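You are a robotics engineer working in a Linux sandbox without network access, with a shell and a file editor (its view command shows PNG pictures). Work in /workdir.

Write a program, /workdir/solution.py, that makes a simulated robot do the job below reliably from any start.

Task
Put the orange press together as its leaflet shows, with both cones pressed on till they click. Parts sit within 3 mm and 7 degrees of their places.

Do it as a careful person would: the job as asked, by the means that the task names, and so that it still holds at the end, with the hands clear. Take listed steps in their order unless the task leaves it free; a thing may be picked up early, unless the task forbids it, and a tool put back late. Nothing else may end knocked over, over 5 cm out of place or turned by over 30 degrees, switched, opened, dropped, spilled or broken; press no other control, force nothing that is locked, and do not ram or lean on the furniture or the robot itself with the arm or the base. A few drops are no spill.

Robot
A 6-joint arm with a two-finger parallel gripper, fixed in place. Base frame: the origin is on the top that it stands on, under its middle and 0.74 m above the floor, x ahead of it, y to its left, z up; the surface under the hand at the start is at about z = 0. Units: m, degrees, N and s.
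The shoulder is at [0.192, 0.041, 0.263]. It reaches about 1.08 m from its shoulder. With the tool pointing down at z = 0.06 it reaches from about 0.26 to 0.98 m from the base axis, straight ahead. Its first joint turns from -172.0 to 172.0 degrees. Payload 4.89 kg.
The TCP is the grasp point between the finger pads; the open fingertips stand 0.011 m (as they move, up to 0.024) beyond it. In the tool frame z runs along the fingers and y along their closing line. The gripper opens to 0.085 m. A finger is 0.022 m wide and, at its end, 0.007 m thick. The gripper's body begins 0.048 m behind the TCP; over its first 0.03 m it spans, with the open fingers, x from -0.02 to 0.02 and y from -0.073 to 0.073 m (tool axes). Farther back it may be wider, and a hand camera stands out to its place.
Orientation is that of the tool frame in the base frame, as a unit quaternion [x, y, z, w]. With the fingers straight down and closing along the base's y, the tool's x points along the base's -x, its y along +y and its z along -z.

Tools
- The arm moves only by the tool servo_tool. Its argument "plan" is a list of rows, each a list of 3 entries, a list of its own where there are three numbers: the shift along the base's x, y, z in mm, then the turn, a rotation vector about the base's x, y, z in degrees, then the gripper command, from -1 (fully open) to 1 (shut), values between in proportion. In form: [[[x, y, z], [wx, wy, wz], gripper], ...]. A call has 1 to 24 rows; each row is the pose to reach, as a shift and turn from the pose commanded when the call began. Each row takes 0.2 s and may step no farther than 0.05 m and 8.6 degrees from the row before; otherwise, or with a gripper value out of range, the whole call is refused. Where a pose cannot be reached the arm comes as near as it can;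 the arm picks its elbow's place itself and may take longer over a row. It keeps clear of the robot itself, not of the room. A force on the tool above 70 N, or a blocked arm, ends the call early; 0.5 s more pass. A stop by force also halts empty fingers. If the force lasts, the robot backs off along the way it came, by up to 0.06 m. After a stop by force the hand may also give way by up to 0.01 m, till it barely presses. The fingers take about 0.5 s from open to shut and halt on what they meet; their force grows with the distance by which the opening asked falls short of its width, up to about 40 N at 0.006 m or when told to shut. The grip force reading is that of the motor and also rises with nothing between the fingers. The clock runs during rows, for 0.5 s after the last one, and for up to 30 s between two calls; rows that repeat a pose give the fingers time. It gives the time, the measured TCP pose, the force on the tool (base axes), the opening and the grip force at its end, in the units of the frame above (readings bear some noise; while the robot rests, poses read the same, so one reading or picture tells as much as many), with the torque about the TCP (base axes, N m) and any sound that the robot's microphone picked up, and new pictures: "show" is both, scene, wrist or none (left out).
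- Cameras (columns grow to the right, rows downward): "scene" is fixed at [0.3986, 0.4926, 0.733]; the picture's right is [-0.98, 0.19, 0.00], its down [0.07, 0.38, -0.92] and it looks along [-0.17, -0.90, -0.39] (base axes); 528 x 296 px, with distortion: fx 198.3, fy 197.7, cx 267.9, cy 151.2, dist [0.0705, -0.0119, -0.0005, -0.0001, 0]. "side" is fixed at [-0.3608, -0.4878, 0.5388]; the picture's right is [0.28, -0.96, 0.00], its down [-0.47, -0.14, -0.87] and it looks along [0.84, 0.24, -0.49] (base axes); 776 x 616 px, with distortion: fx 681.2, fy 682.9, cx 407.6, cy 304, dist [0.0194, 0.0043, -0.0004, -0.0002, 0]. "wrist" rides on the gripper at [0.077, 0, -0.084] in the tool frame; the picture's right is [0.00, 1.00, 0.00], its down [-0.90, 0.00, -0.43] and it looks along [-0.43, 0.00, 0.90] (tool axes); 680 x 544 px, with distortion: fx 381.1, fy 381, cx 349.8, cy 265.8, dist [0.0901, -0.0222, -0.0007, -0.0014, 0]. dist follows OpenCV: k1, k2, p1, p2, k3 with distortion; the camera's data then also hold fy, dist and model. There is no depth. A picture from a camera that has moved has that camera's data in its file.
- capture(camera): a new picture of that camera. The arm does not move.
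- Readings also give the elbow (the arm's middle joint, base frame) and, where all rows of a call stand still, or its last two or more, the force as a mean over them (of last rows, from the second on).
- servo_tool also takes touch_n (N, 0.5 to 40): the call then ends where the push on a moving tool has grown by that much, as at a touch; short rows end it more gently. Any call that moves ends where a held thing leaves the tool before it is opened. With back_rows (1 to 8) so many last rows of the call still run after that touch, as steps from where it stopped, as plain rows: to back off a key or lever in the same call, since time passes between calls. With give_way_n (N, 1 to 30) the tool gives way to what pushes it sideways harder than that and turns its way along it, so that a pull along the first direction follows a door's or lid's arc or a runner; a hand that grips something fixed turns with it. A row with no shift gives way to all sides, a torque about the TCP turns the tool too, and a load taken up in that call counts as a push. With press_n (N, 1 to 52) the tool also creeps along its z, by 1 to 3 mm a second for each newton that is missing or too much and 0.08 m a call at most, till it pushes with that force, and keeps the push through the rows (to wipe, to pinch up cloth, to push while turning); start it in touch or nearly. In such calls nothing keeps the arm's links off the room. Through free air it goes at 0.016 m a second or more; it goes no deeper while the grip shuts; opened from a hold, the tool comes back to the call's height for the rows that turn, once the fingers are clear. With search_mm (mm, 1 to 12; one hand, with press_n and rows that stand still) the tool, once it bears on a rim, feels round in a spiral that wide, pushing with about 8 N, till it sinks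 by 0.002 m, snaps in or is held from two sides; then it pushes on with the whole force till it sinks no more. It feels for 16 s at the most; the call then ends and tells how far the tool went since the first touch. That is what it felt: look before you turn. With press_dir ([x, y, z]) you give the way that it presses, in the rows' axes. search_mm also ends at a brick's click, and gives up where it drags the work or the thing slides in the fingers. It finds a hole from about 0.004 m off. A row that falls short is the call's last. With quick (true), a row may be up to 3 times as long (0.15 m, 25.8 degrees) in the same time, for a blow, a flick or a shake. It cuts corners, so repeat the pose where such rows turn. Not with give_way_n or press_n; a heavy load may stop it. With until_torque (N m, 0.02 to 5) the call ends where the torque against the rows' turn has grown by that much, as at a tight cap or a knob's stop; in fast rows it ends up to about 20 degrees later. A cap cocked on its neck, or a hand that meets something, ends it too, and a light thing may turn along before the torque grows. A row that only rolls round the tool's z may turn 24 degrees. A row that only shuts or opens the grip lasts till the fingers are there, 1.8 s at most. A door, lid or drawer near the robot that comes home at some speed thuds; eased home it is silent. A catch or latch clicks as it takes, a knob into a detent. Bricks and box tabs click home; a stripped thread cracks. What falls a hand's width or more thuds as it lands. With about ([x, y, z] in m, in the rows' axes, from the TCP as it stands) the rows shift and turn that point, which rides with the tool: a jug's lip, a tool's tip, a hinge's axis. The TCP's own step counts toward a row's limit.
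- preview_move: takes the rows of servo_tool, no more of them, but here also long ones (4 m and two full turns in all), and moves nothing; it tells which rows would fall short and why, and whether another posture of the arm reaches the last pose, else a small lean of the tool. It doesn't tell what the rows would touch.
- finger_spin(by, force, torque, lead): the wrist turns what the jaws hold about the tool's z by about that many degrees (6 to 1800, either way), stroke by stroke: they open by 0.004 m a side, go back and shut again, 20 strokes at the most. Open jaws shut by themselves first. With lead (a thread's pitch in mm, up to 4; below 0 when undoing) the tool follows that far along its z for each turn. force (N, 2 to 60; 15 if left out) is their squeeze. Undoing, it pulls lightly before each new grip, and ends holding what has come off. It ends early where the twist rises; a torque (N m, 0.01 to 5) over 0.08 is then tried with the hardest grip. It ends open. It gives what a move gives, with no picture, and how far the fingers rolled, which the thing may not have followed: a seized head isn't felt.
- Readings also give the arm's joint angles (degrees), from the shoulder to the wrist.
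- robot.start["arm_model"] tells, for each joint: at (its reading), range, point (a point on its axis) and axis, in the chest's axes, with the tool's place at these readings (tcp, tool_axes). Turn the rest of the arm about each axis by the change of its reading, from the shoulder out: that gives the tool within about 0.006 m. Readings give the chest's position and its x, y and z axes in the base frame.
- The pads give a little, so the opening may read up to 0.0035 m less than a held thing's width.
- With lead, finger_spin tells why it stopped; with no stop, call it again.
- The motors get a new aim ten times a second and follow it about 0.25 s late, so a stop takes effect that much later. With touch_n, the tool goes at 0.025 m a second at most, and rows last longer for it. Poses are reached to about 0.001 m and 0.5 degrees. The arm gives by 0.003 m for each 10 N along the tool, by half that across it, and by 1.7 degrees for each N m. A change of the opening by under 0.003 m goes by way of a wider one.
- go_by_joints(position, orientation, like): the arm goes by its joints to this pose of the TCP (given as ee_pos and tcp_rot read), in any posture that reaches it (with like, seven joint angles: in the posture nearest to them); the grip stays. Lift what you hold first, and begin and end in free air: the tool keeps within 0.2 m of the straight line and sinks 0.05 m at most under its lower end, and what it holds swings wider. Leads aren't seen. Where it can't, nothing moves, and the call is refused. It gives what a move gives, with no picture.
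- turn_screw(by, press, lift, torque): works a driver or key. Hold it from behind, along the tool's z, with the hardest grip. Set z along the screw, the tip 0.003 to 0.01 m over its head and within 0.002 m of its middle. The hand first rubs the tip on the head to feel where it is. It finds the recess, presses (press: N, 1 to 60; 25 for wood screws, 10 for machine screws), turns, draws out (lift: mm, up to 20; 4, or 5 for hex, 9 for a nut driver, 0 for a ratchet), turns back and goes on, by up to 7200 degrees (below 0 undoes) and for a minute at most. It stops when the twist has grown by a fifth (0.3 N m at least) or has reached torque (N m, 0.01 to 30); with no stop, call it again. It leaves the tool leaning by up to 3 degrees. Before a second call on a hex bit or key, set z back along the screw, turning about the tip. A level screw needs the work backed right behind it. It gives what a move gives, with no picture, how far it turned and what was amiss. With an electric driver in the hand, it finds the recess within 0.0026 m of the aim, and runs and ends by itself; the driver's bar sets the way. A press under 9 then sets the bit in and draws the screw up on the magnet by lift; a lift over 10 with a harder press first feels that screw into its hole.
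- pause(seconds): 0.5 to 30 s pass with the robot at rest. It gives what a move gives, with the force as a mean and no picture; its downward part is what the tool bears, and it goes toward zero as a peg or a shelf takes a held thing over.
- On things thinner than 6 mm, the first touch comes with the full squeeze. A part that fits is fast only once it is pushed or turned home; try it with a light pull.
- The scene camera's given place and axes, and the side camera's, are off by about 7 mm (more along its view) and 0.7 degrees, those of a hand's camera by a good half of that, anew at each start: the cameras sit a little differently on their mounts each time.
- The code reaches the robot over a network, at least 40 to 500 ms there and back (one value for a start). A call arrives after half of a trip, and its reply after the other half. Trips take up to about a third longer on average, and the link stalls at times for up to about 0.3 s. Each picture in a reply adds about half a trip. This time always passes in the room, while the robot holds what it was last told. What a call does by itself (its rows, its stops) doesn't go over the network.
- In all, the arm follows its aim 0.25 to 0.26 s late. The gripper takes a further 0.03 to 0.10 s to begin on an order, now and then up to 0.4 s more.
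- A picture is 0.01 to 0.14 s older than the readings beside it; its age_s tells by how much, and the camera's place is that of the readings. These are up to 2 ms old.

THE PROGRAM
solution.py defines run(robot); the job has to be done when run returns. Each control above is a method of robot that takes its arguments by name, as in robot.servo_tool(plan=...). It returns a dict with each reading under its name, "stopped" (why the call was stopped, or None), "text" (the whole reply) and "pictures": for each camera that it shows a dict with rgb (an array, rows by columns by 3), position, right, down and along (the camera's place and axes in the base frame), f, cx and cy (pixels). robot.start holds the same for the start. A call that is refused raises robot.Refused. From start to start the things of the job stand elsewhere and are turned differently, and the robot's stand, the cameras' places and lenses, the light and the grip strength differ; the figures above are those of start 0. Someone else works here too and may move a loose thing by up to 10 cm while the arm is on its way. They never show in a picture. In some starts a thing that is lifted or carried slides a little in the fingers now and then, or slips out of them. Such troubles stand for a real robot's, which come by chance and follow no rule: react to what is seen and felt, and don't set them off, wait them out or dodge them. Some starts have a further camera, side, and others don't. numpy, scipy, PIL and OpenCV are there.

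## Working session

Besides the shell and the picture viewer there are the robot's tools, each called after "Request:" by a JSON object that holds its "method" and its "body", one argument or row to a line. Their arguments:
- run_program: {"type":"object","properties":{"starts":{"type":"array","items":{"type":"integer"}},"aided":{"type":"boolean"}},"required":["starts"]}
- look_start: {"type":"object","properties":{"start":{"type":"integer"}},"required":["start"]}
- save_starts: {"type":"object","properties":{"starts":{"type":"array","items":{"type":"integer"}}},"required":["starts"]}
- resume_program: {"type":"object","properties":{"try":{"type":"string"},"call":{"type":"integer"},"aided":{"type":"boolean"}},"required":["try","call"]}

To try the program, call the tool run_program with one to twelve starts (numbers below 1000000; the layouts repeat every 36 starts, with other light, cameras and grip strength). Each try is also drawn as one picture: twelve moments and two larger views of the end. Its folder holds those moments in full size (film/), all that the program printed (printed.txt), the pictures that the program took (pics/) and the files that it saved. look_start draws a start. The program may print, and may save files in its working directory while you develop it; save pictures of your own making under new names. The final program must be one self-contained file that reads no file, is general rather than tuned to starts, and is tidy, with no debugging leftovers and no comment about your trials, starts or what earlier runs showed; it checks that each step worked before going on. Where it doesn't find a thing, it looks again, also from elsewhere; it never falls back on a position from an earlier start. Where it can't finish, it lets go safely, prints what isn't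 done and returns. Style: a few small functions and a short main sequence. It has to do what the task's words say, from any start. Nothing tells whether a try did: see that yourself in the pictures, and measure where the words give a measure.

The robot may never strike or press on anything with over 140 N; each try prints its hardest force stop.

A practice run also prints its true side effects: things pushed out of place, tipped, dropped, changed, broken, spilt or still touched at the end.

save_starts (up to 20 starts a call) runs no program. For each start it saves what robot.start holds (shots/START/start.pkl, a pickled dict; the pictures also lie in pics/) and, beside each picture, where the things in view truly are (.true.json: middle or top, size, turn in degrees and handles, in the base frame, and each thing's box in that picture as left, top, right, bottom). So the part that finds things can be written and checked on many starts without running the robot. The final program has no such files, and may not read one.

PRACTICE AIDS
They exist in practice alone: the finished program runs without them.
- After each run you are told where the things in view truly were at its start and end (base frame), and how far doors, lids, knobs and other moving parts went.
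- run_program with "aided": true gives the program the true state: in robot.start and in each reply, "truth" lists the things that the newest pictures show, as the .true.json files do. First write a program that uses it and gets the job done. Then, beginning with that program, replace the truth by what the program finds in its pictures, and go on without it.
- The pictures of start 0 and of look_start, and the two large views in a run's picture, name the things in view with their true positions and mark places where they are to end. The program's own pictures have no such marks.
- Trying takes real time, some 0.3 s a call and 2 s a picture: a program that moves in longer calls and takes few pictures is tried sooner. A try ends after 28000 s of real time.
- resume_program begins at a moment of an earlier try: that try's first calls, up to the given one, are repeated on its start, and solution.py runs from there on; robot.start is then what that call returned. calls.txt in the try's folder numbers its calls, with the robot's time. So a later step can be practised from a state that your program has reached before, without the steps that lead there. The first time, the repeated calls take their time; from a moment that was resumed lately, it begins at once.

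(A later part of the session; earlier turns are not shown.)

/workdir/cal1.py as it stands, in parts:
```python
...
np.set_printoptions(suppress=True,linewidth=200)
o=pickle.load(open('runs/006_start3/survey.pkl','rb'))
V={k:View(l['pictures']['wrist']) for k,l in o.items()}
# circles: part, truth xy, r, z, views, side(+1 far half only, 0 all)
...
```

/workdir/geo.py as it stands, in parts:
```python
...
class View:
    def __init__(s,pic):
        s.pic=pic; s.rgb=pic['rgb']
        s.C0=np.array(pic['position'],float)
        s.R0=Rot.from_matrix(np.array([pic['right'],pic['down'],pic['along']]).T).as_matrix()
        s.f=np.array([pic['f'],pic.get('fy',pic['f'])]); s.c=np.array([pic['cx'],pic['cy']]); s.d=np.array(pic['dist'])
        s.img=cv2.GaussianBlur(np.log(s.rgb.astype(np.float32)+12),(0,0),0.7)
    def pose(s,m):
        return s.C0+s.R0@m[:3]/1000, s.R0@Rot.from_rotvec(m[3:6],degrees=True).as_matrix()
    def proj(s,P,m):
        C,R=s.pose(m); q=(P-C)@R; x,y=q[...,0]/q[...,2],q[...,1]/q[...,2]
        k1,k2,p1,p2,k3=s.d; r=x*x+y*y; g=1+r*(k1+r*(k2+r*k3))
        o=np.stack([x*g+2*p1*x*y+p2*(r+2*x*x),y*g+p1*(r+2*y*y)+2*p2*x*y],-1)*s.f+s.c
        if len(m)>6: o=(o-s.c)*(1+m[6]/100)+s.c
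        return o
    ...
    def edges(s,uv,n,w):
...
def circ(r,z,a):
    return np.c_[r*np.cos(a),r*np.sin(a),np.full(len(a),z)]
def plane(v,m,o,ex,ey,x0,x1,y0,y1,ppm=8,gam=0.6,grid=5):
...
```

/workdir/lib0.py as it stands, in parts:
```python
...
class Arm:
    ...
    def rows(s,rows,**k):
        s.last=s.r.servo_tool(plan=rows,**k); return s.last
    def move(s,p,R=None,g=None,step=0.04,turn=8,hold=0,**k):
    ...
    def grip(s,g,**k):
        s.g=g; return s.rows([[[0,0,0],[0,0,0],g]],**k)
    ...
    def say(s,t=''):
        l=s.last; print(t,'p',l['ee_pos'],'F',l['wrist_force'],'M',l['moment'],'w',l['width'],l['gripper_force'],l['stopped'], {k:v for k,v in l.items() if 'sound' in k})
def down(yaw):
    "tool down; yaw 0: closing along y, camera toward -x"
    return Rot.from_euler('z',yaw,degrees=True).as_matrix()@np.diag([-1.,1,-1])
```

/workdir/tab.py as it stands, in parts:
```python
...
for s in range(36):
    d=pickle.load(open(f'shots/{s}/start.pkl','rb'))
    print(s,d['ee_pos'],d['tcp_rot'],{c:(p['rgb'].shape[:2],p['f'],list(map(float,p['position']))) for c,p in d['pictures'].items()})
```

```bash
cd /workdir; cat >> geo.py <<'E'
def finger_mask(v):
    g=v.rgb.max(2)
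    M=np.zeros(g.shape,np.uint8)
    cv2.fillPoly(M,[np.array([[192,330],[240,330],[240,390],[190,520],[190,544],[0,544],[0,455],[100,430]]),np.array([[470,330],[520,330],[610,430],[680,455],[680,544],[520,544],[520,520],[470,390]])],1)
    M[:6]=1;M[-6:]=1;M[:,:6]=1;M[:,-6:]=1
    return M
def free(v,uv):
    if not hasattr(v,'M'): v.M=finger_mask(v)
    return v.M[np.clip(uv[:,1],0,543).astype(int),np.clip(uv[:,0],0,679).astype(int)]==0
E
cat > cal2.py <<'E'
from geo import *
np.set_printoptions(suppress=True,linewidth=200)
o=pickle.load(open('runs/006_start3/survey.pkl','rb'))
V={k:View(l['pictures']['wrist']) for k,l in o.items()}
C=[('motor',(535,-232),55.8,80,1),('basket',(352,-428),72.5,47,1),('basket',(352,-428),19.6,10.5,-1),('disc',(882,-417),57,11,1),('small',(312,-293),28.5,11,0)]
names=list(dict.fromkeys(c[0] for c in C))
x=np.r_[np.zeros(7),np.zeros(2*len(names)),np.array([c[2:4] for c in C],float).ravel()]
x[:6]=[-.7,2,-11.8,-.7,-.1,0]
x0=x.copy()
def pts(x,j,a):
    n,xy,_,_,_=C[j]; k=7+2*names.index(n); r,z=x[7+2*len(names)+2*j:][:2]
    return (circ(r,z,a)+np.r_[np.array(xy)+x[k:k+2],0])/1000
for w in (6,6,4,4,3,2,2):
    obs=[]
    for j,c in enumerate(C):
        for k,v in V.items():
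            a=np.linspace(0,2*np.pi,120,endpoint=False)
            e=v.C0*1000-np.r_[c[1],c[3]]
            el=np.degrees(np.arctan2(np.hypot(*e[:2]),e[2]))
            if el>62 or -e@v.R0[:,2]<0.6*np.linalg.norm(e): continue
            if c[4]==1: keep=np.cos(a)*e[0]+np.sin(a)*e[1]<c[2]
            elif c[4]==-1: keep=(np.cos(a)*e[0]+np.sin(a)*e[1]>-c[2])&(el<50)
            else: keep=(np.cos(a)*e[0]+np.sin(a)*e[1]<c[2])&(el<25)
            a=a[keep]
            if not len(a): continue
            a=a[free(v,v.proj(pts(x,j,a),x[:7]))]
            if len(a)<10: continue
            uv=v.proj(pts(x,j,a),x[:7]); t=v.proj(pts(x,j,a+1e-3),x[:7])-uv; n=t[:,::-1]*[1,-1]; n/=np.linalg.norm(n,axis=1)[:,None]
            off,st=v.edges(uv,n,w); g=st>0.05
            obs.append((j,v,a[g],(uv+off[:,None]*n)[g],n[g],k))
    def res(x): return np.concatenate([((v.proj(pts(x,j,a),x[:7])-q)*n).sum(1) for j,v,a,q,n,k in obs]+[(x[7:7+2*len(names)])/2,[x[6]*.01]])
    x=least_squares(res,x,loss='cauchy',f_scale=w/6).x
    print(w,np.round(x,2),np.median(abs(res(x))))
for j,v,a,q,n,k in obs:
    r=((v.proj(pts(x,j,a),x[:7])-q)*n).sum(1); print(k,j,len(a),np.round(np.median(r),2),np.round(np.median(abs(r)),2))
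np.save('m3.npy',x[:6])
for s in range(0,36,3):
    d=pickle.load(open(f'shots/{s}/start.pkl','rb')); p=d['pictures']['wrist']; R=Rot.from_quat(d['tcp_rot']).as_matrix()
    print(s,np.round((p['position']-d['ee_pos'])@R*1000,1),np.round(p['along']@R,3),p['f'],p['fy'],p['cx'],p['cy'],p['dist'],d['arm_model']['point'][0],d['arm_model']['range'][0])
E
python3 cal2.py
```

```text
6 [ -0.19   2.49 -14.27  -0.61  -0.28   0.37   0.87   0.65  -0.47   0.35  -0.78   0.68  -0.22   0.16  -0.55  56.    80.13  73.02  46.75  19.57  10.77  58.55   8.66  28.51  10.46] 0.41679165578118893
6 [ -0.08   2.36 -14.41  -0.64  -0.32   0.42   0.88   0.64  -0.49   0.36  -0.86   0.79  -0.09   0.2   -0.67  56.05  80.1   73.01  46.77  19.63  10.85  58.64   8.49  28.65   9.79] 0.4326462001661172
4 [ -0.08   2.27 -15.15  -0.66  -0.3    0.44   1.19   0.62  -0.44   0.33  -0.79   1.36  -0.54   0.05  -0.83  56.03  80.18  73.12  46.77  19.62  10.99  59.02   8.32  28.73   8.85] 0.3513227970257806
4 [ -0.14   2.54 -15.31  -0.6   -0.29   0.45   1.25   0.63  -0.45   0.31  -0.8    1.77  -1.02   0.08  -0.77  56.05  80.15  73.14  46.74  19.63  11.02  59.27   7.98  28.71   9.04] 0.33964193203658516
3 [ -0.17   2.69 -15.58  -0.55  -0.28   0.45   1.37   0.6   -0.42   0.32  -0.78   1.91  -1.13   0.09  -0.64  56.07  80.08  73.19  46.61  19.64  11.08  59.38   7.73  28.62   9.34] 0.2965089033939847
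2 [ -0.19   2.86 -15.79  -0.49  -0.26   0.45   1.46   0.61  -0.36   0.39  -0.73   2.06  -1.15   0.18  -0.5   56.09  80.    73.26  46.43  19.65  11.38  59.46   7.52  28.55   9.66] 0.24952212733870288
2 [ -0.2    2.89 -15.75  -0.48  -0.25   0.45   1.48   0.61  -0.34   0.41  -0.72   2.11  -1.18   0.23  -0.39  56.07  79.99  73.25  46.38  19.64  11.38  59.47   7.4   28.46  10.17] 0.2324389138145162
('motor', 0, 8) 0 119 -0.03 0.11
('motor', 0, 58) 0 73 -0.13 0.16
('motor', -90, 35) 0 80 0.16 0.19
('basket', -90, 8) 1 110 0.04 0.23
('basket', 0, 35) 1 88 0.02 0.11
('spindle', -90, 8) 1 4 0.1 0.1
('spindle', -180, 35) 1 24 -0.53 0.79
('small', -90, 8) 1 6 -0.81 0.81
('small', 0, 35) 1 21 0.08 0.15
('cover', -90, 58) 1 50 -0.22 0.35
('basket', -90, 8) 2 93 0.04 0.15
('basket', 0, 35) 2 67 0.08 0.09
('spindle', -90, 8) 2 64 0.13 0.35
('spindle', -180, 35) 2 64 0.03 0.25
('small', -90, 8) 2 64 -0.13 0.14
('small', 0, 35) 2 63 -0.04 0.21
('jug', 0, 8) 3 17 0.16 0.44
('jug', -90, 35) 3 32 -0.43 1.1
('large', 0, 8) 3 41 -0.14 0.24
('large', -90, 35) 3 55 -0.03 0.61
('disc', -90, 8) 3 73 0.01 0.43
('disc', -90, 58) 3 60 -0.23 0.75
('disc', -45, 35) 3 85 0.09 0.23
('sweeper', -45, 35) 3 32 0.45 0.84
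('basket', -90, 58) 4 18 0.07 0.14
('spindle', -90, 8) 4 75 -0.22 0.4
('small', -90, 8) 4 119 -0.08 0.36
('cover', -180, 35) 4 65 0.22 0.3
0 [ 77.2  -0.3 -84.6] [-0.431  0.001  0.902] 381.1 381.0 349.8 265.8 [ 0.0901 -0.0222 -0.0007 -0.0014  0.    ] [0.06, 0.0, 0.0] [-170.0, 170.0]
3 [ 75.4  -0.1 -82.3] [-0.431 -0.001  0.902] 381.1 381.0 349.8 265.8 [ 0.0901 -0.0222 -0.0007 -0.0014  0.    ] [0.06, 0.0, 0.0] [-170.0, 170.0]
6 [ 76.4  -0.1 -84.5] [-0.429 -0.     0.904] 381.1 381.0 349.8 265.8 [ 0.0901 -0.0222 -0.0007 -0.0014  0.    ] [0.06, 0.0, 0.0] [-170.0, 170.0]
9 [ 77.   -0.4 -84.6] [-0.429 -0.001  0.903] 381.1 381.0 349.8 265.8 [ 0.0901 -0.0222 -0.0007 -0.0014  0.    ] [0.06, 0.0, 0.0] [-170.0, 170.0]
12 [ 77.9  -0.1 -84.6] [-0.431 -0.     0.902] 381.1 381.0 349.8 265.8 [ 0.0901 -0.0222 -0.0007 -0.0014  0.    ] [0.06, 0.0, 0.0] [-170.0, 170.0]
15 [ 77.   -0.7 -84.7] [-0.43   0.001  0.903] 381.1 381.0 349.8 265.8 [ 0.0901 -0.0222 -0.0007 -0.0014  0.    ] [0.06, 0.0, 0.0] [-170.0, 170.0]
18 [ 77.5  -0.1 -84.7] [-0.43   0.     0.903] 381.1 381.0 349.8 265.8 [ 0.0901 -0.0222 -0.0007 -0.0014  0.    ] [0.06, 0.0, 0.0] [-170.0, 170.0]
21 [ 77.2  -0.4 -84.6] [-0.43  -0.001  0.903] 381.1 381.0 349.8 265.8 [ 0.0901 -0.0222 -0.0007 -0.0014  0.    ] [0.06, 0.0, 0.0] [-170.0, 170.0]
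24 [ 76.9   0.7 -84.4] [-0.431 -0.001  0.902] 381.1 381.0 349.8 265.8 [ 0.0901 -0.0222 -0.0007 -0.0014  0.    ] [0.06, 0.0, 0.0] [-170.0, 170.0]
27 [ 76.8  -0.6 -84.5] [-0.429  0.001  0.904] 381.1 381.0 349.8 265.8 [ 0.0901 -0.0222 -0.0007 -0.0014  0.    ] [0.06, 0.0, 0.0] [-170.0, 170.0]
30 [ 77.   -0.3 -84.1] [-0.429 -0.001  0.903] 381.1 381.0 349.8 265.8 [ 0.0901 -0.0222 -0.0007 -0.0014  0.    ] [0.06, 0.0, 0.0] [-170.0, 170.0]
33 [ 76.9   0.7 -84.5] [-0.43  -0.     0.903] 381.1 381.0 349.8 265.8 [ 0.0901 -0.0222 -0.0007 -0.0014  0.    ] [0.06, 0.0, 0.0] [-170.0, 170.0]
```

```bash
cd /workdir; cat > t.py <<'E'
from geo import *
np.set_printoptions(suppress=True,linewidth=200)
o=pickle.load(open('runs/006_start3/survey.pkl','rb'))
for k,d in list(o.items())[::3]:
    p=d['pictures']['wrist']; R=Rot.from_quat(d['tcp_rot']).as_matrix()
    print(k,np.round((p['position']-d['ee_pos'])@R*1000,1),np.round(p['along']@R,3),p['age_s'])
for s in range(0,36):
    d=pickle.load(open(f'shots/{s}/start.pkl','rb')); p=d['pictures']['wrist']
    g=p['rgb'].astype(float).max(2)
    m=g<0.55*np.median(g)
    n,lab=cv2.connectedComponents(m.astype(np.uint8))
    out=[]
    for x0,x1,seed in((150,260,(500,100)),(440,560,(500,620))):
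        mm=(lab==lab[seed])[300:400,x0:x1]; ys,xs=np.nonzero(mm)
        out+=[int(ys.min()+300),int((xs.max() if x0<300 else xs.min())+x0)] if len(ys) else [0,0]
    print(s,out,np.round(p['rgb'].reshape(-1,3).mean(0)),p['f'],p['cx'],p['dist'][0])
E
python3 t.py
```

```text
('motor', 0, 8) [ 75.3  -0.1 -82.4] [-0.432 -0.002  0.902] 0.029
('jug', 0, 8) [ 75.4  -0.4 -82.3] [-0.431 -0.001  0.902] 0.051
('large', 0, 8) [ 75.3  -0.1 -82.4] [-0.431 -0.     0.902] 0.036
('disc', -90, 8) [ 75.    0.4 -82.5] [-0.43   0.002  0.903] 0.054
('sweeper', -90, 8) [ 75.5   0.4 -82.4] [-0.43   0.001  0.903] 0.045
('basket', -90, 8) [ 75.5   0.1 -82.3] [-0.431  0.001  0.902] 0.028
('spindle', -90, 8) [ 75.6   0.4 -82.4] [-0.432 -0.001  0.902] 0.051
('small', -90, 8) [ 75.3   0.4 -82.3] [-0.43   0.001  0.903] 0.048
('cover', -90, 8) [ 75.4   0.3 -82.5] [-0.431  0.001  0.902] 0.038
0 [339, 252, 324, 440] [101.  91.  78.] 381.1 349.8 0.0901
1 [343, 215, 345, 485] [128. 114.  97.] 381.1 349.8 0.0901
2 [339, 227, 339, 496] [100.  95.  83.] 381.1 349.8 0.0901
3 [300, 228, 316, 477] [114.  98.  84.] 381.1 349.8 0.0901
4 [325, 259, 324, 472] [91. 82. 69.] 381.1 349.8 0.0901
5 [350, 206, 300, 440] [81. 69. 58.] 381.1 349.8 0.0901
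6 [348, 212, 347, 492] [95. 94. 93.] 381.1 349.8 0.0901
7 [300, 241, 325, 489] [85. 83. 73.] 381.1 349.8 0.0901
8 [347, 200, 346, 488] [112. 109. 107.] 381.1 349.8 0.0901
9 [340, 198, 327, 454] [80. 72. 63.] 381.1 349.8 0.0901
10 [326, 259, 318, 488] [109. 101.  89.] 381.1 349.8 0.0901
11 [331, 259, 332, 483] [114. 101.  86.] 381.1 349.8 0.0901
12 [300, 259, 347, 501] [136. 119. 109.] 381.1 349.8 0.0901
13 [331, 211, 300, 440] [91. 75. 59.] 381.1 349.8 0.0901
14 [331, 207, 332, 488] [101.  98.  91.] 381.1 349.8 0.0901
15 [300, 259, 328, 482] [92. 84. 73.] 381.1 349.8 0.0901
16 [342, 238, 345, 483] [129. 120. 105.] 381.1 349.8 0.0901
17 [354, 204, 354, 485] [108. 100.  89.] 381.1 349.8 0.0901
18 [326, 259, 325, 477] [107.  93.  73.] 381.1 349.8 0.0901
19 [300, 232, 338, 440] [87. 76. 66.] 381.1 349.8 0.0901
20 [345, 216, 346, 481] [80. 72. 58.] 381.1 349.8 0.0901
21 [323, 259, 342, 477] [91. 81. 66.] 381.1 349.8 0.0901
22 [315, 219, 316, 482] [105.  92.  79.] 381.1 349.8 0.0901
23 [340, 198, 341, 487] [112. 101.  88.] 381.1 349.8 0.0901
24 [331, 233, 309, 440] [119. 108.  95.] 381.1 349.8 0.0901
25 [337, 214, 337, 494] [105.  94.  81.] 381.1 349.8 0.0901
26 [329, 218, 327, 480] [144. 129. 114.] 381.1 349.8 0.0901
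27 [300, 259, 324, 486] [111. 101.  87.] 381.1 349.8 0.0901
28 [324, 217, 324, 475] [123. 118. 113.] 381.1 349.8 0.0901
29 [330, 230, 331, 440] [101.  97.  92.] 381.1 349.8 0.0901
30 [300, 259, 315, 463] [89. 86. 80.] 381.1 349.8 0.0901
31 [318, 208, 349, 493] [97. 95. 92.] 381.1 349.8 0.0901
32 [348, 216, 345, 480] [100.  88.  74.] 381.1 349.8 0.0901
33 [329, 229, 330, 482] [108. 104. 101.] 381.1 349.8 0.0901
34 [325, 242, 325, 440] [80. 72. 60.] 381.1 349.8 0.0901
35 [329, 206, 328, 440] [120. 111. 101.] 381.1 349.8 0.0901
```

```bash
cd /workdir; cat > t.py <<'E'
from geo import *
o=pickle.load(open('runs/006_start3/survey.pkl','rb'))
V={k:View(l['pictures']['wrist']) for k,l in o.items()}
m=np.array([-0.2,2.89,-15.75,-0.48,-0.25,0.45,1.48])
def side(k,c,r,z1,ppm):
    v=V[k]; c=np.array(c)/1000; d=c-v.pose(m)[0]; d[2]=0; d/=np.linalg.norm(d)
    return plane(v,m,c,np.cross(d,[0,0,1]),np.array([0,0,1.]),-r,r,-15,z1,ppm)
def top(k,c,r,ppm,yaw=0):
    R=Rot.from_euler('z',yaw,degrees=True).as_matrix()
    return plane(V[k],m,np.array(c)/1000,R[:,0],R[:,1],-r,r,-r,r,ppm)
def pack(ims,name,cols):
    h=max(i.shape[0] for i in ims); rows=[]
    for j in range(0,len(ims),cols):
        h=max(i.shape[0] for i in ims[j:j+cols])
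        rows.append(np.hstack([np.pad(i,((0,h-i.shape[0]),(0,4),(0,0))) for i in ims[j:j+cols]]))
    w=max(r.shape[1] for r in rows)
    cv2.imwrite(name,np.vstack([np.pad(r,((0,4),(0,w-r.shape[1]),(0,0))) for r in rows]))
if __name__=='__main__':
  pack([side(('spindle',-90,58),(378,-277,8),22,105,7),side(('small',-90,58),(312.2,-293.4,8),35,50,9),side(('large',0,58),(924,-252,8),35,60,9),
      side(('sweeper',-90,58),(717,-425,8),25,45,10),side(('disc',-90,58),(882,-417,8),30,35,10),top(('sweeper',-90,8),(717,-425,34),25,10,-159)],'a.png',3)
E
python3 t.py
```

```text
(no output)
```

View /workdir/a.png

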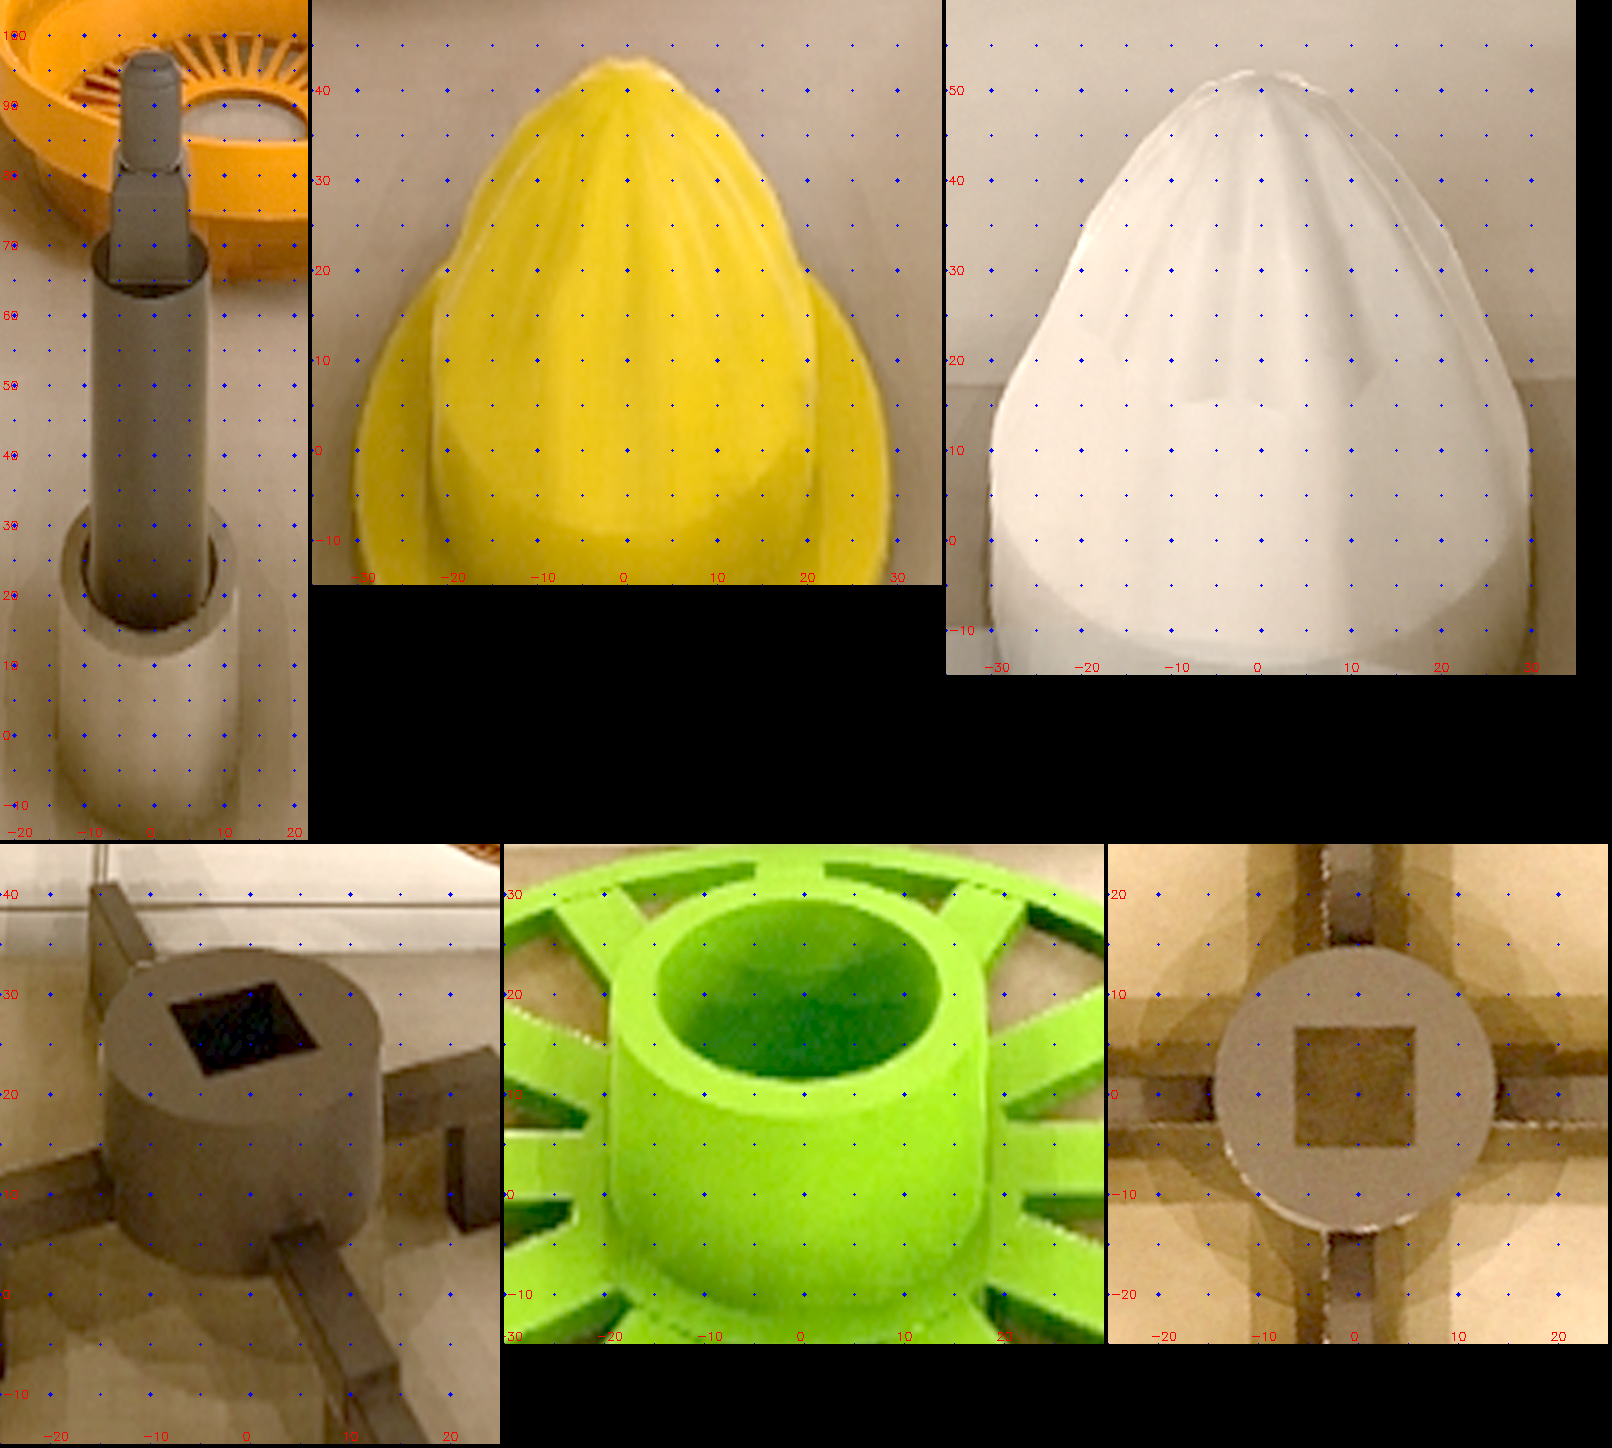

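```bash
cd /workdir; cat > t2.py <<'E'
from t import *
a=np.radians(-159); J=np.array([748,-249])-18*np.array([np.cos(a),np.sin(a)]); print(J)
pack([side(('jug',0,58),(*J,8),80,100,6),side(('jug',-90,35),(*J,8),115,100,4),
      top(('motor',0,8),(535.6,-232.3,80),16,14,175),top(('motor',0,8),(535.6,-232.3,80),75,4,175),side(('cover',-90,58),(198.5,-291.5,8),75,100,6)],'a.png',2)
E
python3 t2.py
```

```text
[ 764.80444768 -242.54937691]
```

View /workdir/a.png

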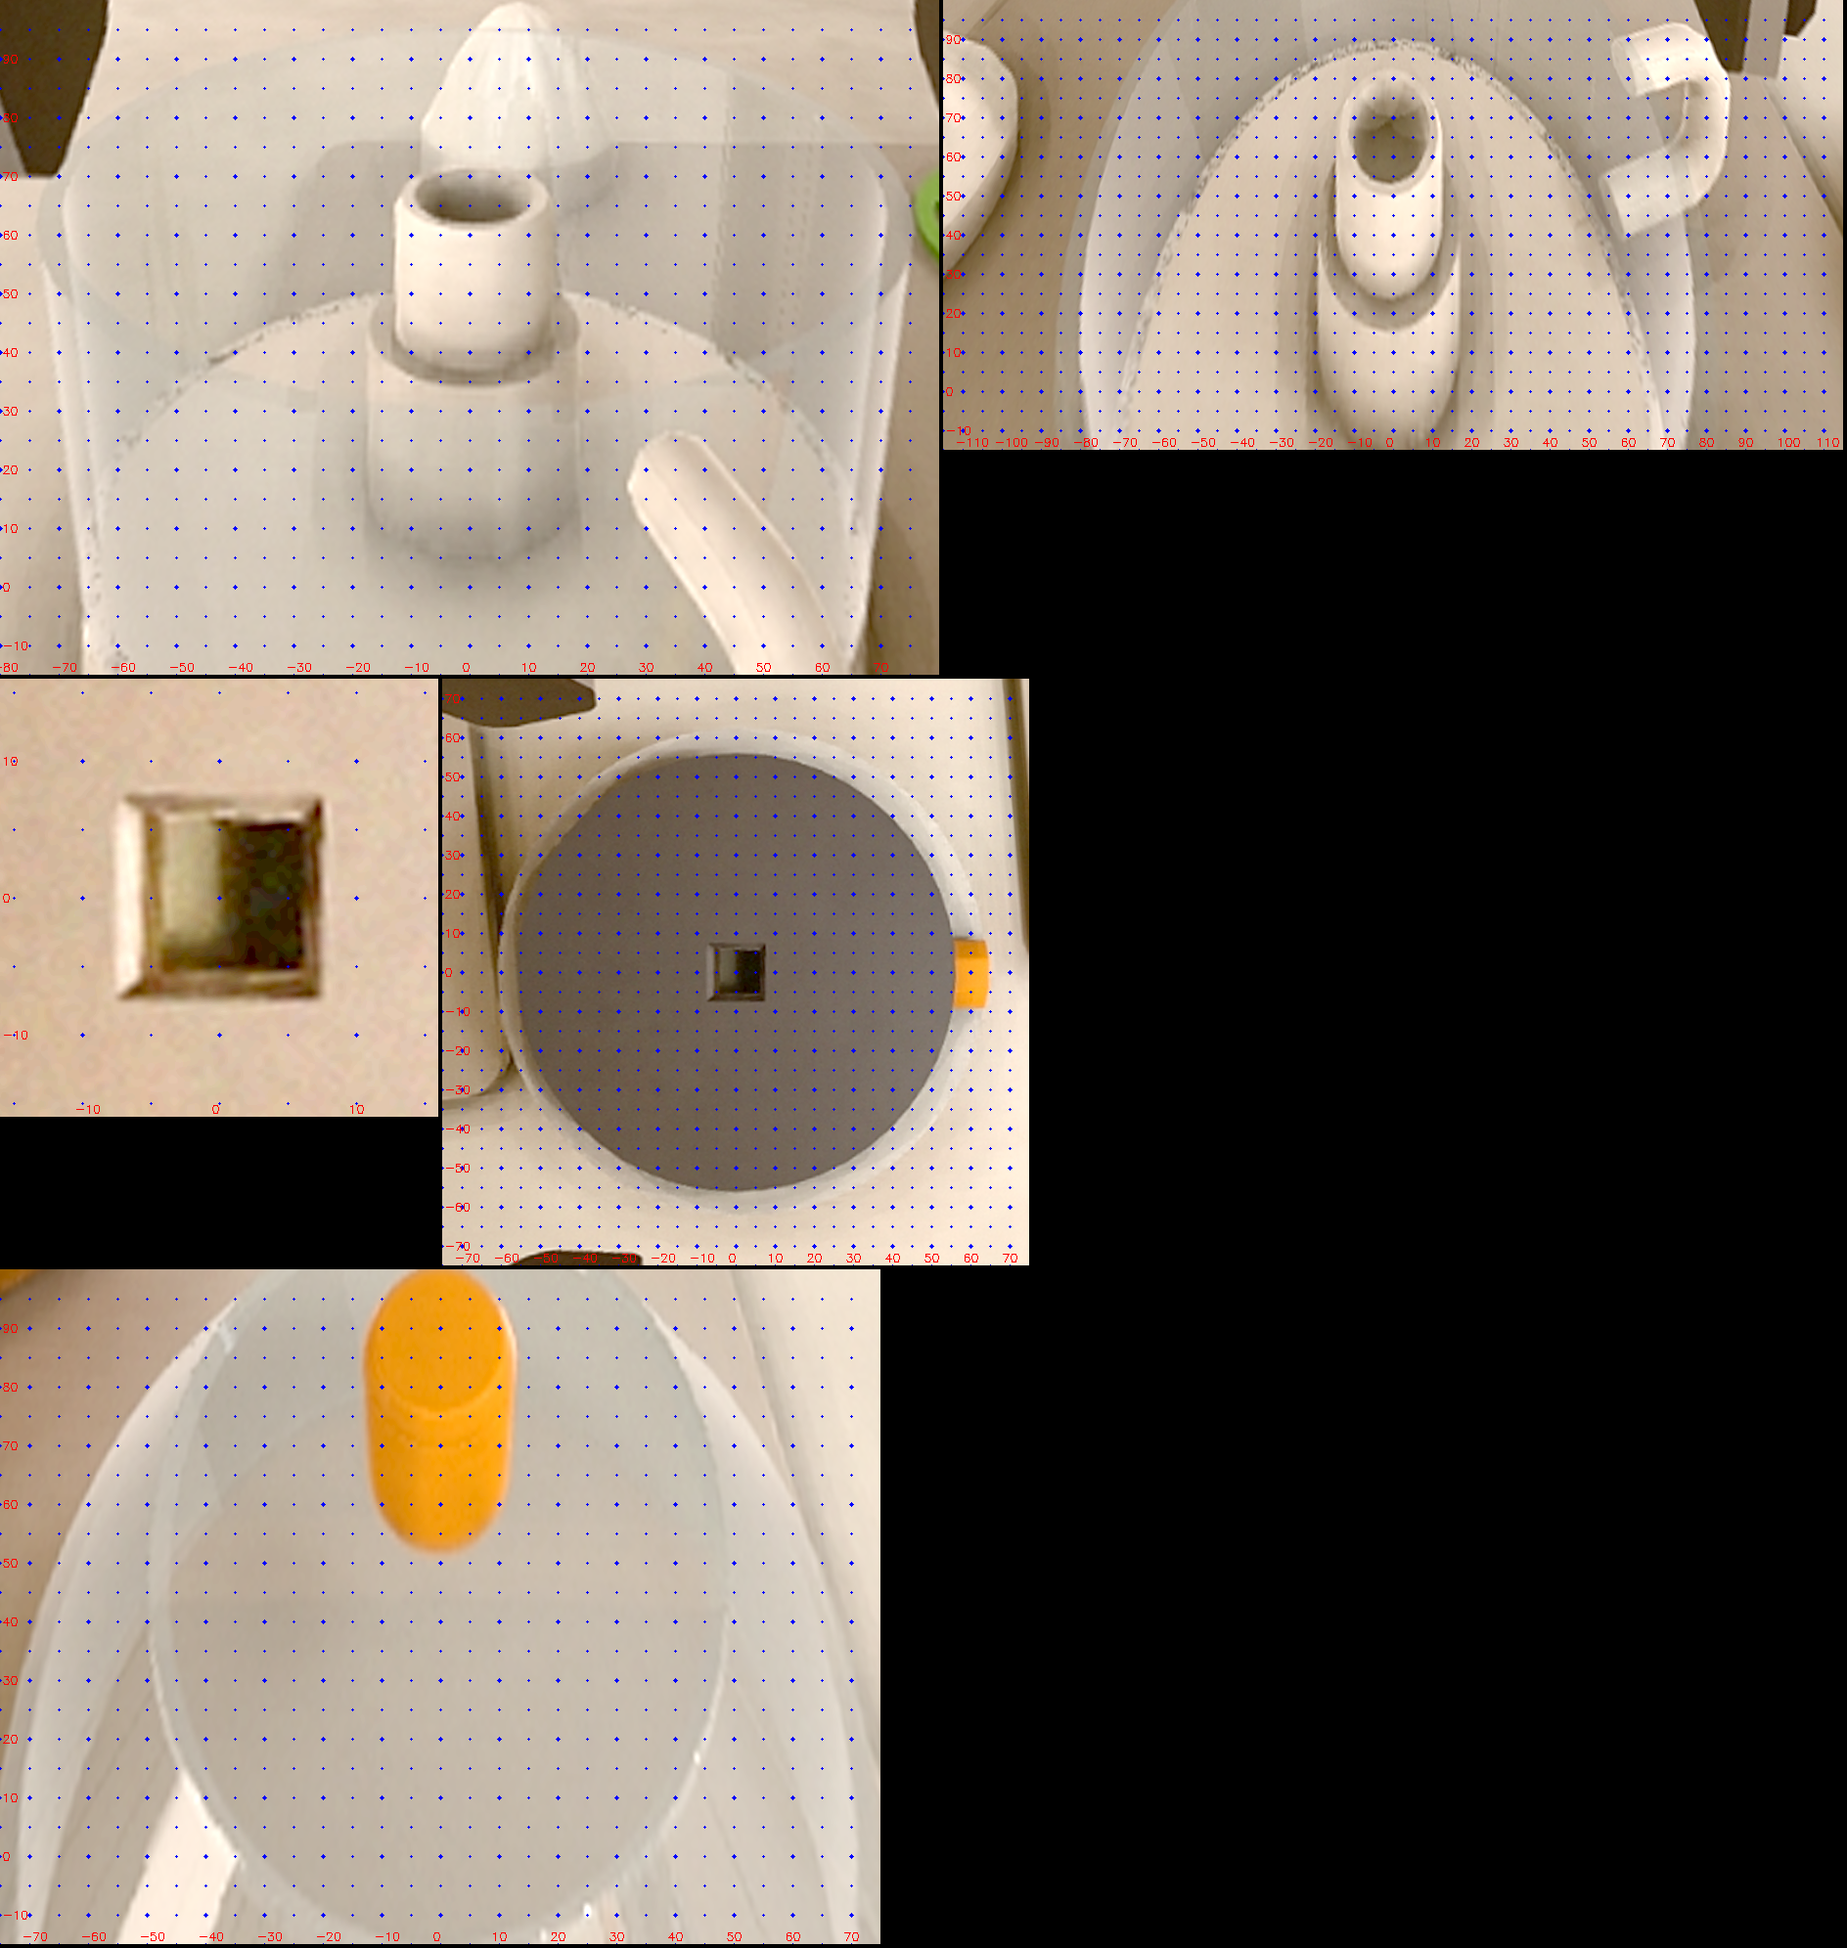

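```bash
cd /workdir; cat > solution.py <<'E'
import sys; sys.path.insert(0,'/workdir')
from lib0 import *
import pickle
def G(w): return 1-2*w/85
def tip(w): return min(24,11+np.sqrt(57**2-(w/2-5.4)**2)-43.3)
def run(robot):
    a=Arm(robot); out={}
    T={t['name']:t for t in robot.start['truth']}
    def shot(n): out[n]=dict(a.rows([[[0,0,0],[0,0,0],a.g]],show='wrist'))
    def fine(p,R):
        for i in range(3):
            a.move(p,R,hold=1)
            e=(a.p-p)*1000; w=Rot.from_matrix(a.R@R.T).as_rotvec(degrees=True)
            print('   err',e.round(2),w.round(2))
            if np.linalg.norm(e)<0.3: break
    def descend(z,force,step=1):
        while a.p[2]*1000>z+0.5:
            n=min(24,int(np.ceil((a.p[2]*1000-z)/step)))
            a.rows([[[0,0,-step*(i+1)],[0,0,0],a.g] for i in range(n)],touch_n=force); a.say('  down')
            if a.last['stopped']: break
    M=np.array([535.6,-232.4]); my=175
    def do(name,xy,z0,ztip,w,wopen,yaw,yaw2,zplace,off=0,force=6):
        print('==',name)
        R=down(yaw); R2=down(yaw2)
        p=np.r_[xy,z0+ztip+tip(w)]+R[:,1]*off
        a.move([*a.p[:2],0.28],g=a.g); a.move([p[0]/1000,p[1]/1000,0.22],R,g=G(wopen))
        a.move(p/1000+[0,0,0.05],R); shot(name+'_pre'); fine(p/1000,R)
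        a.grip(1); a.say('gripped'); shot(name+'_grip')
        a.move([*a.p[:2],0.30],step=0.02,hold=3); a.say('lifted')
        q=np.r_[M,zplace+ztip+tip(w)]+R2[:,1]*off
        a.move([q[0]/1000,q[1]/1000,0.30],R2,step=0.03); shot(name+'_held')
        h={'spindle':75,'large':45}.get(name,30)
        fine((q+[0,0,h])/1000,R2); shot(name+'_over')
        descend(q[2]-10,force)
        print('base at',a.p[2]*1000-ztip-tip(w))
        if name in('small','large'):
            for f in (10,20,30):
                a.rows([[[0,0,0],[0,0,0],1]]*8,press_n=f); a.say('press %d'%f); print('base at',a.p[2]*1000-ztip-tip(w))
            print(a.last['text'])
            a.move(a.p+[0,0,0.0001]); 
            a.rows([[[0,0,8],[0,0,0],1]]); a.say()
        a.grip(G(wopen)); a.say('open')
        a.move([*a.p[:2],0.28]); shot(name+'_done')
        for t in a.last['truth']:
            if name in t['name'] or 'motor' in t['name']: print(t)
    do('jug',[764.8,-242.5],8,48,26,50,-69,-85+(-10),70)
    do('spindle',[377.8,-277],8,70.5,11,40,0,-5,68)
    do('disc',[882,-417],8,6,37,65,0,-5,113)
    do('basket',[352.4,-428.7],8,30,3,25,0,-5,117,off=71)
    do('sweeper',[716.6,-425.7],8,16,28,50,21,-5,126)
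    do('small',[312.2,-293.4],8,4.5,42,62,0,-5,152)
    do('large',[924,-252],8,2,57,80,0,-5,155)
    do('cover',[198.5,-291.5],8,73,24,50,-90,-90,146)
    pickle.dump(out,open('a1.pkl','wb'))
E
```

```text
(no output)
```

Request:
{"method": "run_program", "body": {
  "starts": [3],
  "aided": true
}}

```text
start 3: the program ran to its end; ended at 327 s after 178 calls; force stops 0; side effects: none; picture: runs/007_start3/film.png
truly, at the start (base frame, m): press motor middle [0.535, -0.232, 0.04], turned 175.0 degrees; juice jug middle [0.748, -0.249, 0.044], turned -159.0 degrees; drive spindle middle [0.378, -0.277, 0.056], turned 180.0 degrees; pulp disc middle [0.882, -0.417, 0.019], turned -179.0 degrees; strainer basket middle [0.352, -0.428, 0.027], turned 180.0 degrees; pulp sweeper middle [0.717, -0.425, 0.021], turned -159.0 degrees; dust cover middle [0.198, -0.291, 0.053], turned 180.0 degrees; small cone middle [0.312, -0.293, 0.029], turned 178.0 degrees; large cone middle [0.924, -0.252, 0.034], turned -6.0 degrees
truly, at the end (base frame, m): press motor middle [0.541, -0.227, 0.04], turned 175.0 degrees; juice jug middle [0.522, -0.226, 0.104], turned 177.0 degrees; drive spindle middle [0.541, -0.227, 0.116], turned 171.0 degrees; pulp disc middle [0.54, -0.228, 0.123], turned -180.0 degrees; strainer basket middle [0.54, -0.229, 0.136], turned 177.0 degrees; pulp sweeper middle [0.541, -0.228, 0.137], turned 171.0 degrees; dust cover middle [0.54, -0.229, 0.188], turned 175.0 degrees; small cone middle [0.541, -0.227, 0.171], turned 170.0 degrees; large cone middle [0.541, -0.227, 0.179], turned -14.0 degrees; parts board middle [0.79, -0.338, 0.004], turned -179.0 degrees; parts board middle [0.277, -0.362, 0.016], turned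 180.0 degrees
, -0.2326, 0.1756] F [-0.9, 1.2, 10.2] M [0.12, 0.16, -0.03] w 0.0577 44.2 None {}
base at 153.79059585832897
press 20 p [0.5363, -0.2324, 0.1753] F [-0.8, 0.7, 18.8] M [0.1, 0.08, -0.05] w 0.0577 44.3 None {}
base at 153.490595858329
press 30 p [0.5374, -0.233, 0.1723] F [-1.3, 0.6, 27.6] M [0.07, 0.0, -0.05] w 0.0577 43.8 None {}
base at 150.490595858329
time: 284.4
ee_pos: [0.5374, -0.233, 0.1723]
tcp_rot: [0.043, 0.999, -0.002, 0.005]
wrist_force: [-1.3, 0.6, 27.6]
mean force: [-1.83, 1.11, 27.8]
moment: [0.07, 0.0, -0.05]
width: 0.0577
gripper_force: 43.8
joint angles: [-40.7, 16.0, 0.0, 115.3, 131.8, 89.8, -35.7]
elbow: [0.1521, -0.0707, 0.6727]
joints allow a turn about the tool's z of: [210.0, -140.0]
chest position: [-0.0001, -0.0, 0.263]
chest axes: [[1.0, 0.0, 0.0005], [0.0, 1.0, -0.0002], [-0.0005, 0.0002, 1.0]]
 p [0.5363, -0.2326, 0.1726] F [1.3, -1.5, 8.2] M [-0.07, -0.12, 0.0] w 0.0577 42.8 None {}
open p [0.5364, -0.2325, 0.1726] F [-1.2, 0.7, -0.9] M [-0.02, -0.03, 0.01] w 0.0805 0.1 None {}
{'name': 'press motor', 'centre': [0.535, -0.232, 0.04], 'size': [0.142, 0.142, 0.08], 'yaw': 175.0, 'tilt': 0, 'foot_top_z': [0.0, 0.08]}
{'name': 'large cone', 'centre': [0.535, -0.232, 0.179], 'size': [0.057, 0.057, 0.051], 'yaw': -8.0, 'tilt': 0, 'foot_top_z': [0.154, 0.205]}
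== cover
   err [ 0.4 -0.3  0.1] [ 0.08 -0.08 -0.  ]
   err [ 0.4 -0.2  0.1] [ 0.08 -0.08 -0.  ]
   err [-0.9  0.5  0.3] [ 0.08 -0.08 -0.  ]
gripped p [0.1976, -0.291, 0.1054] F [0.5, -0.1, 0.1] M [0.0, 0.0, 0.0] w 0.0257 44.0 None {}
lifted p [0.1989, -0.2911, 0.2995] F [-0.8, -0.7, -0.3] M [0.02, 0.01, 0.02] w 0.0257 43.8 None {}
   err [-1.7  0.9 -5.3] [-0.    0.97  0.4 ]
   err [-0.1 -0.5 -0.2] [ 0.24 -0.08 -0.16]
   err [-0.2 -0.6 -0.3] [ 0.16  0.   -0.16]
  down p [0.5364, -0.2326, 0.2499] F [-0.2, -0.3, -0.6] M [0.0, 0.02, -0.05] w 0.0262 43.6 None {}
  down p [0.5358, -0.2319, 0.2437] F [0.8, 0.2, -1.0] M [0.03, -0.01, 0.02] w 0.0258 43.8 stopped in row 10: the force on the tool changed by as much as was asked; the commanded pose now lies on the row's line, as far along as the tool got {}
base at 146.7
open p [0.5359, -0.232, 0.2439] F [0.4, -0.2, -0.6] M [0.0, 0.03, 0.01] w 0.05 0.0 None {}
{'name': 'press motor', 'centre': [0.541, -0.227, 0.04], 'size': [0.142, 0.142, 0.08], 'yaw': 175.0, 'tilt': 0, 'foot_top_z': [0.0, 0.08]}
{'name': 'dust cover', 'centre': [0.54, -0.229, 0.188], 'size': [0.136, 0.136, 0.089], 'yaw': 175.0, 'tilt': 0, 'foot_top_z': [0.144, 0.233]}
```

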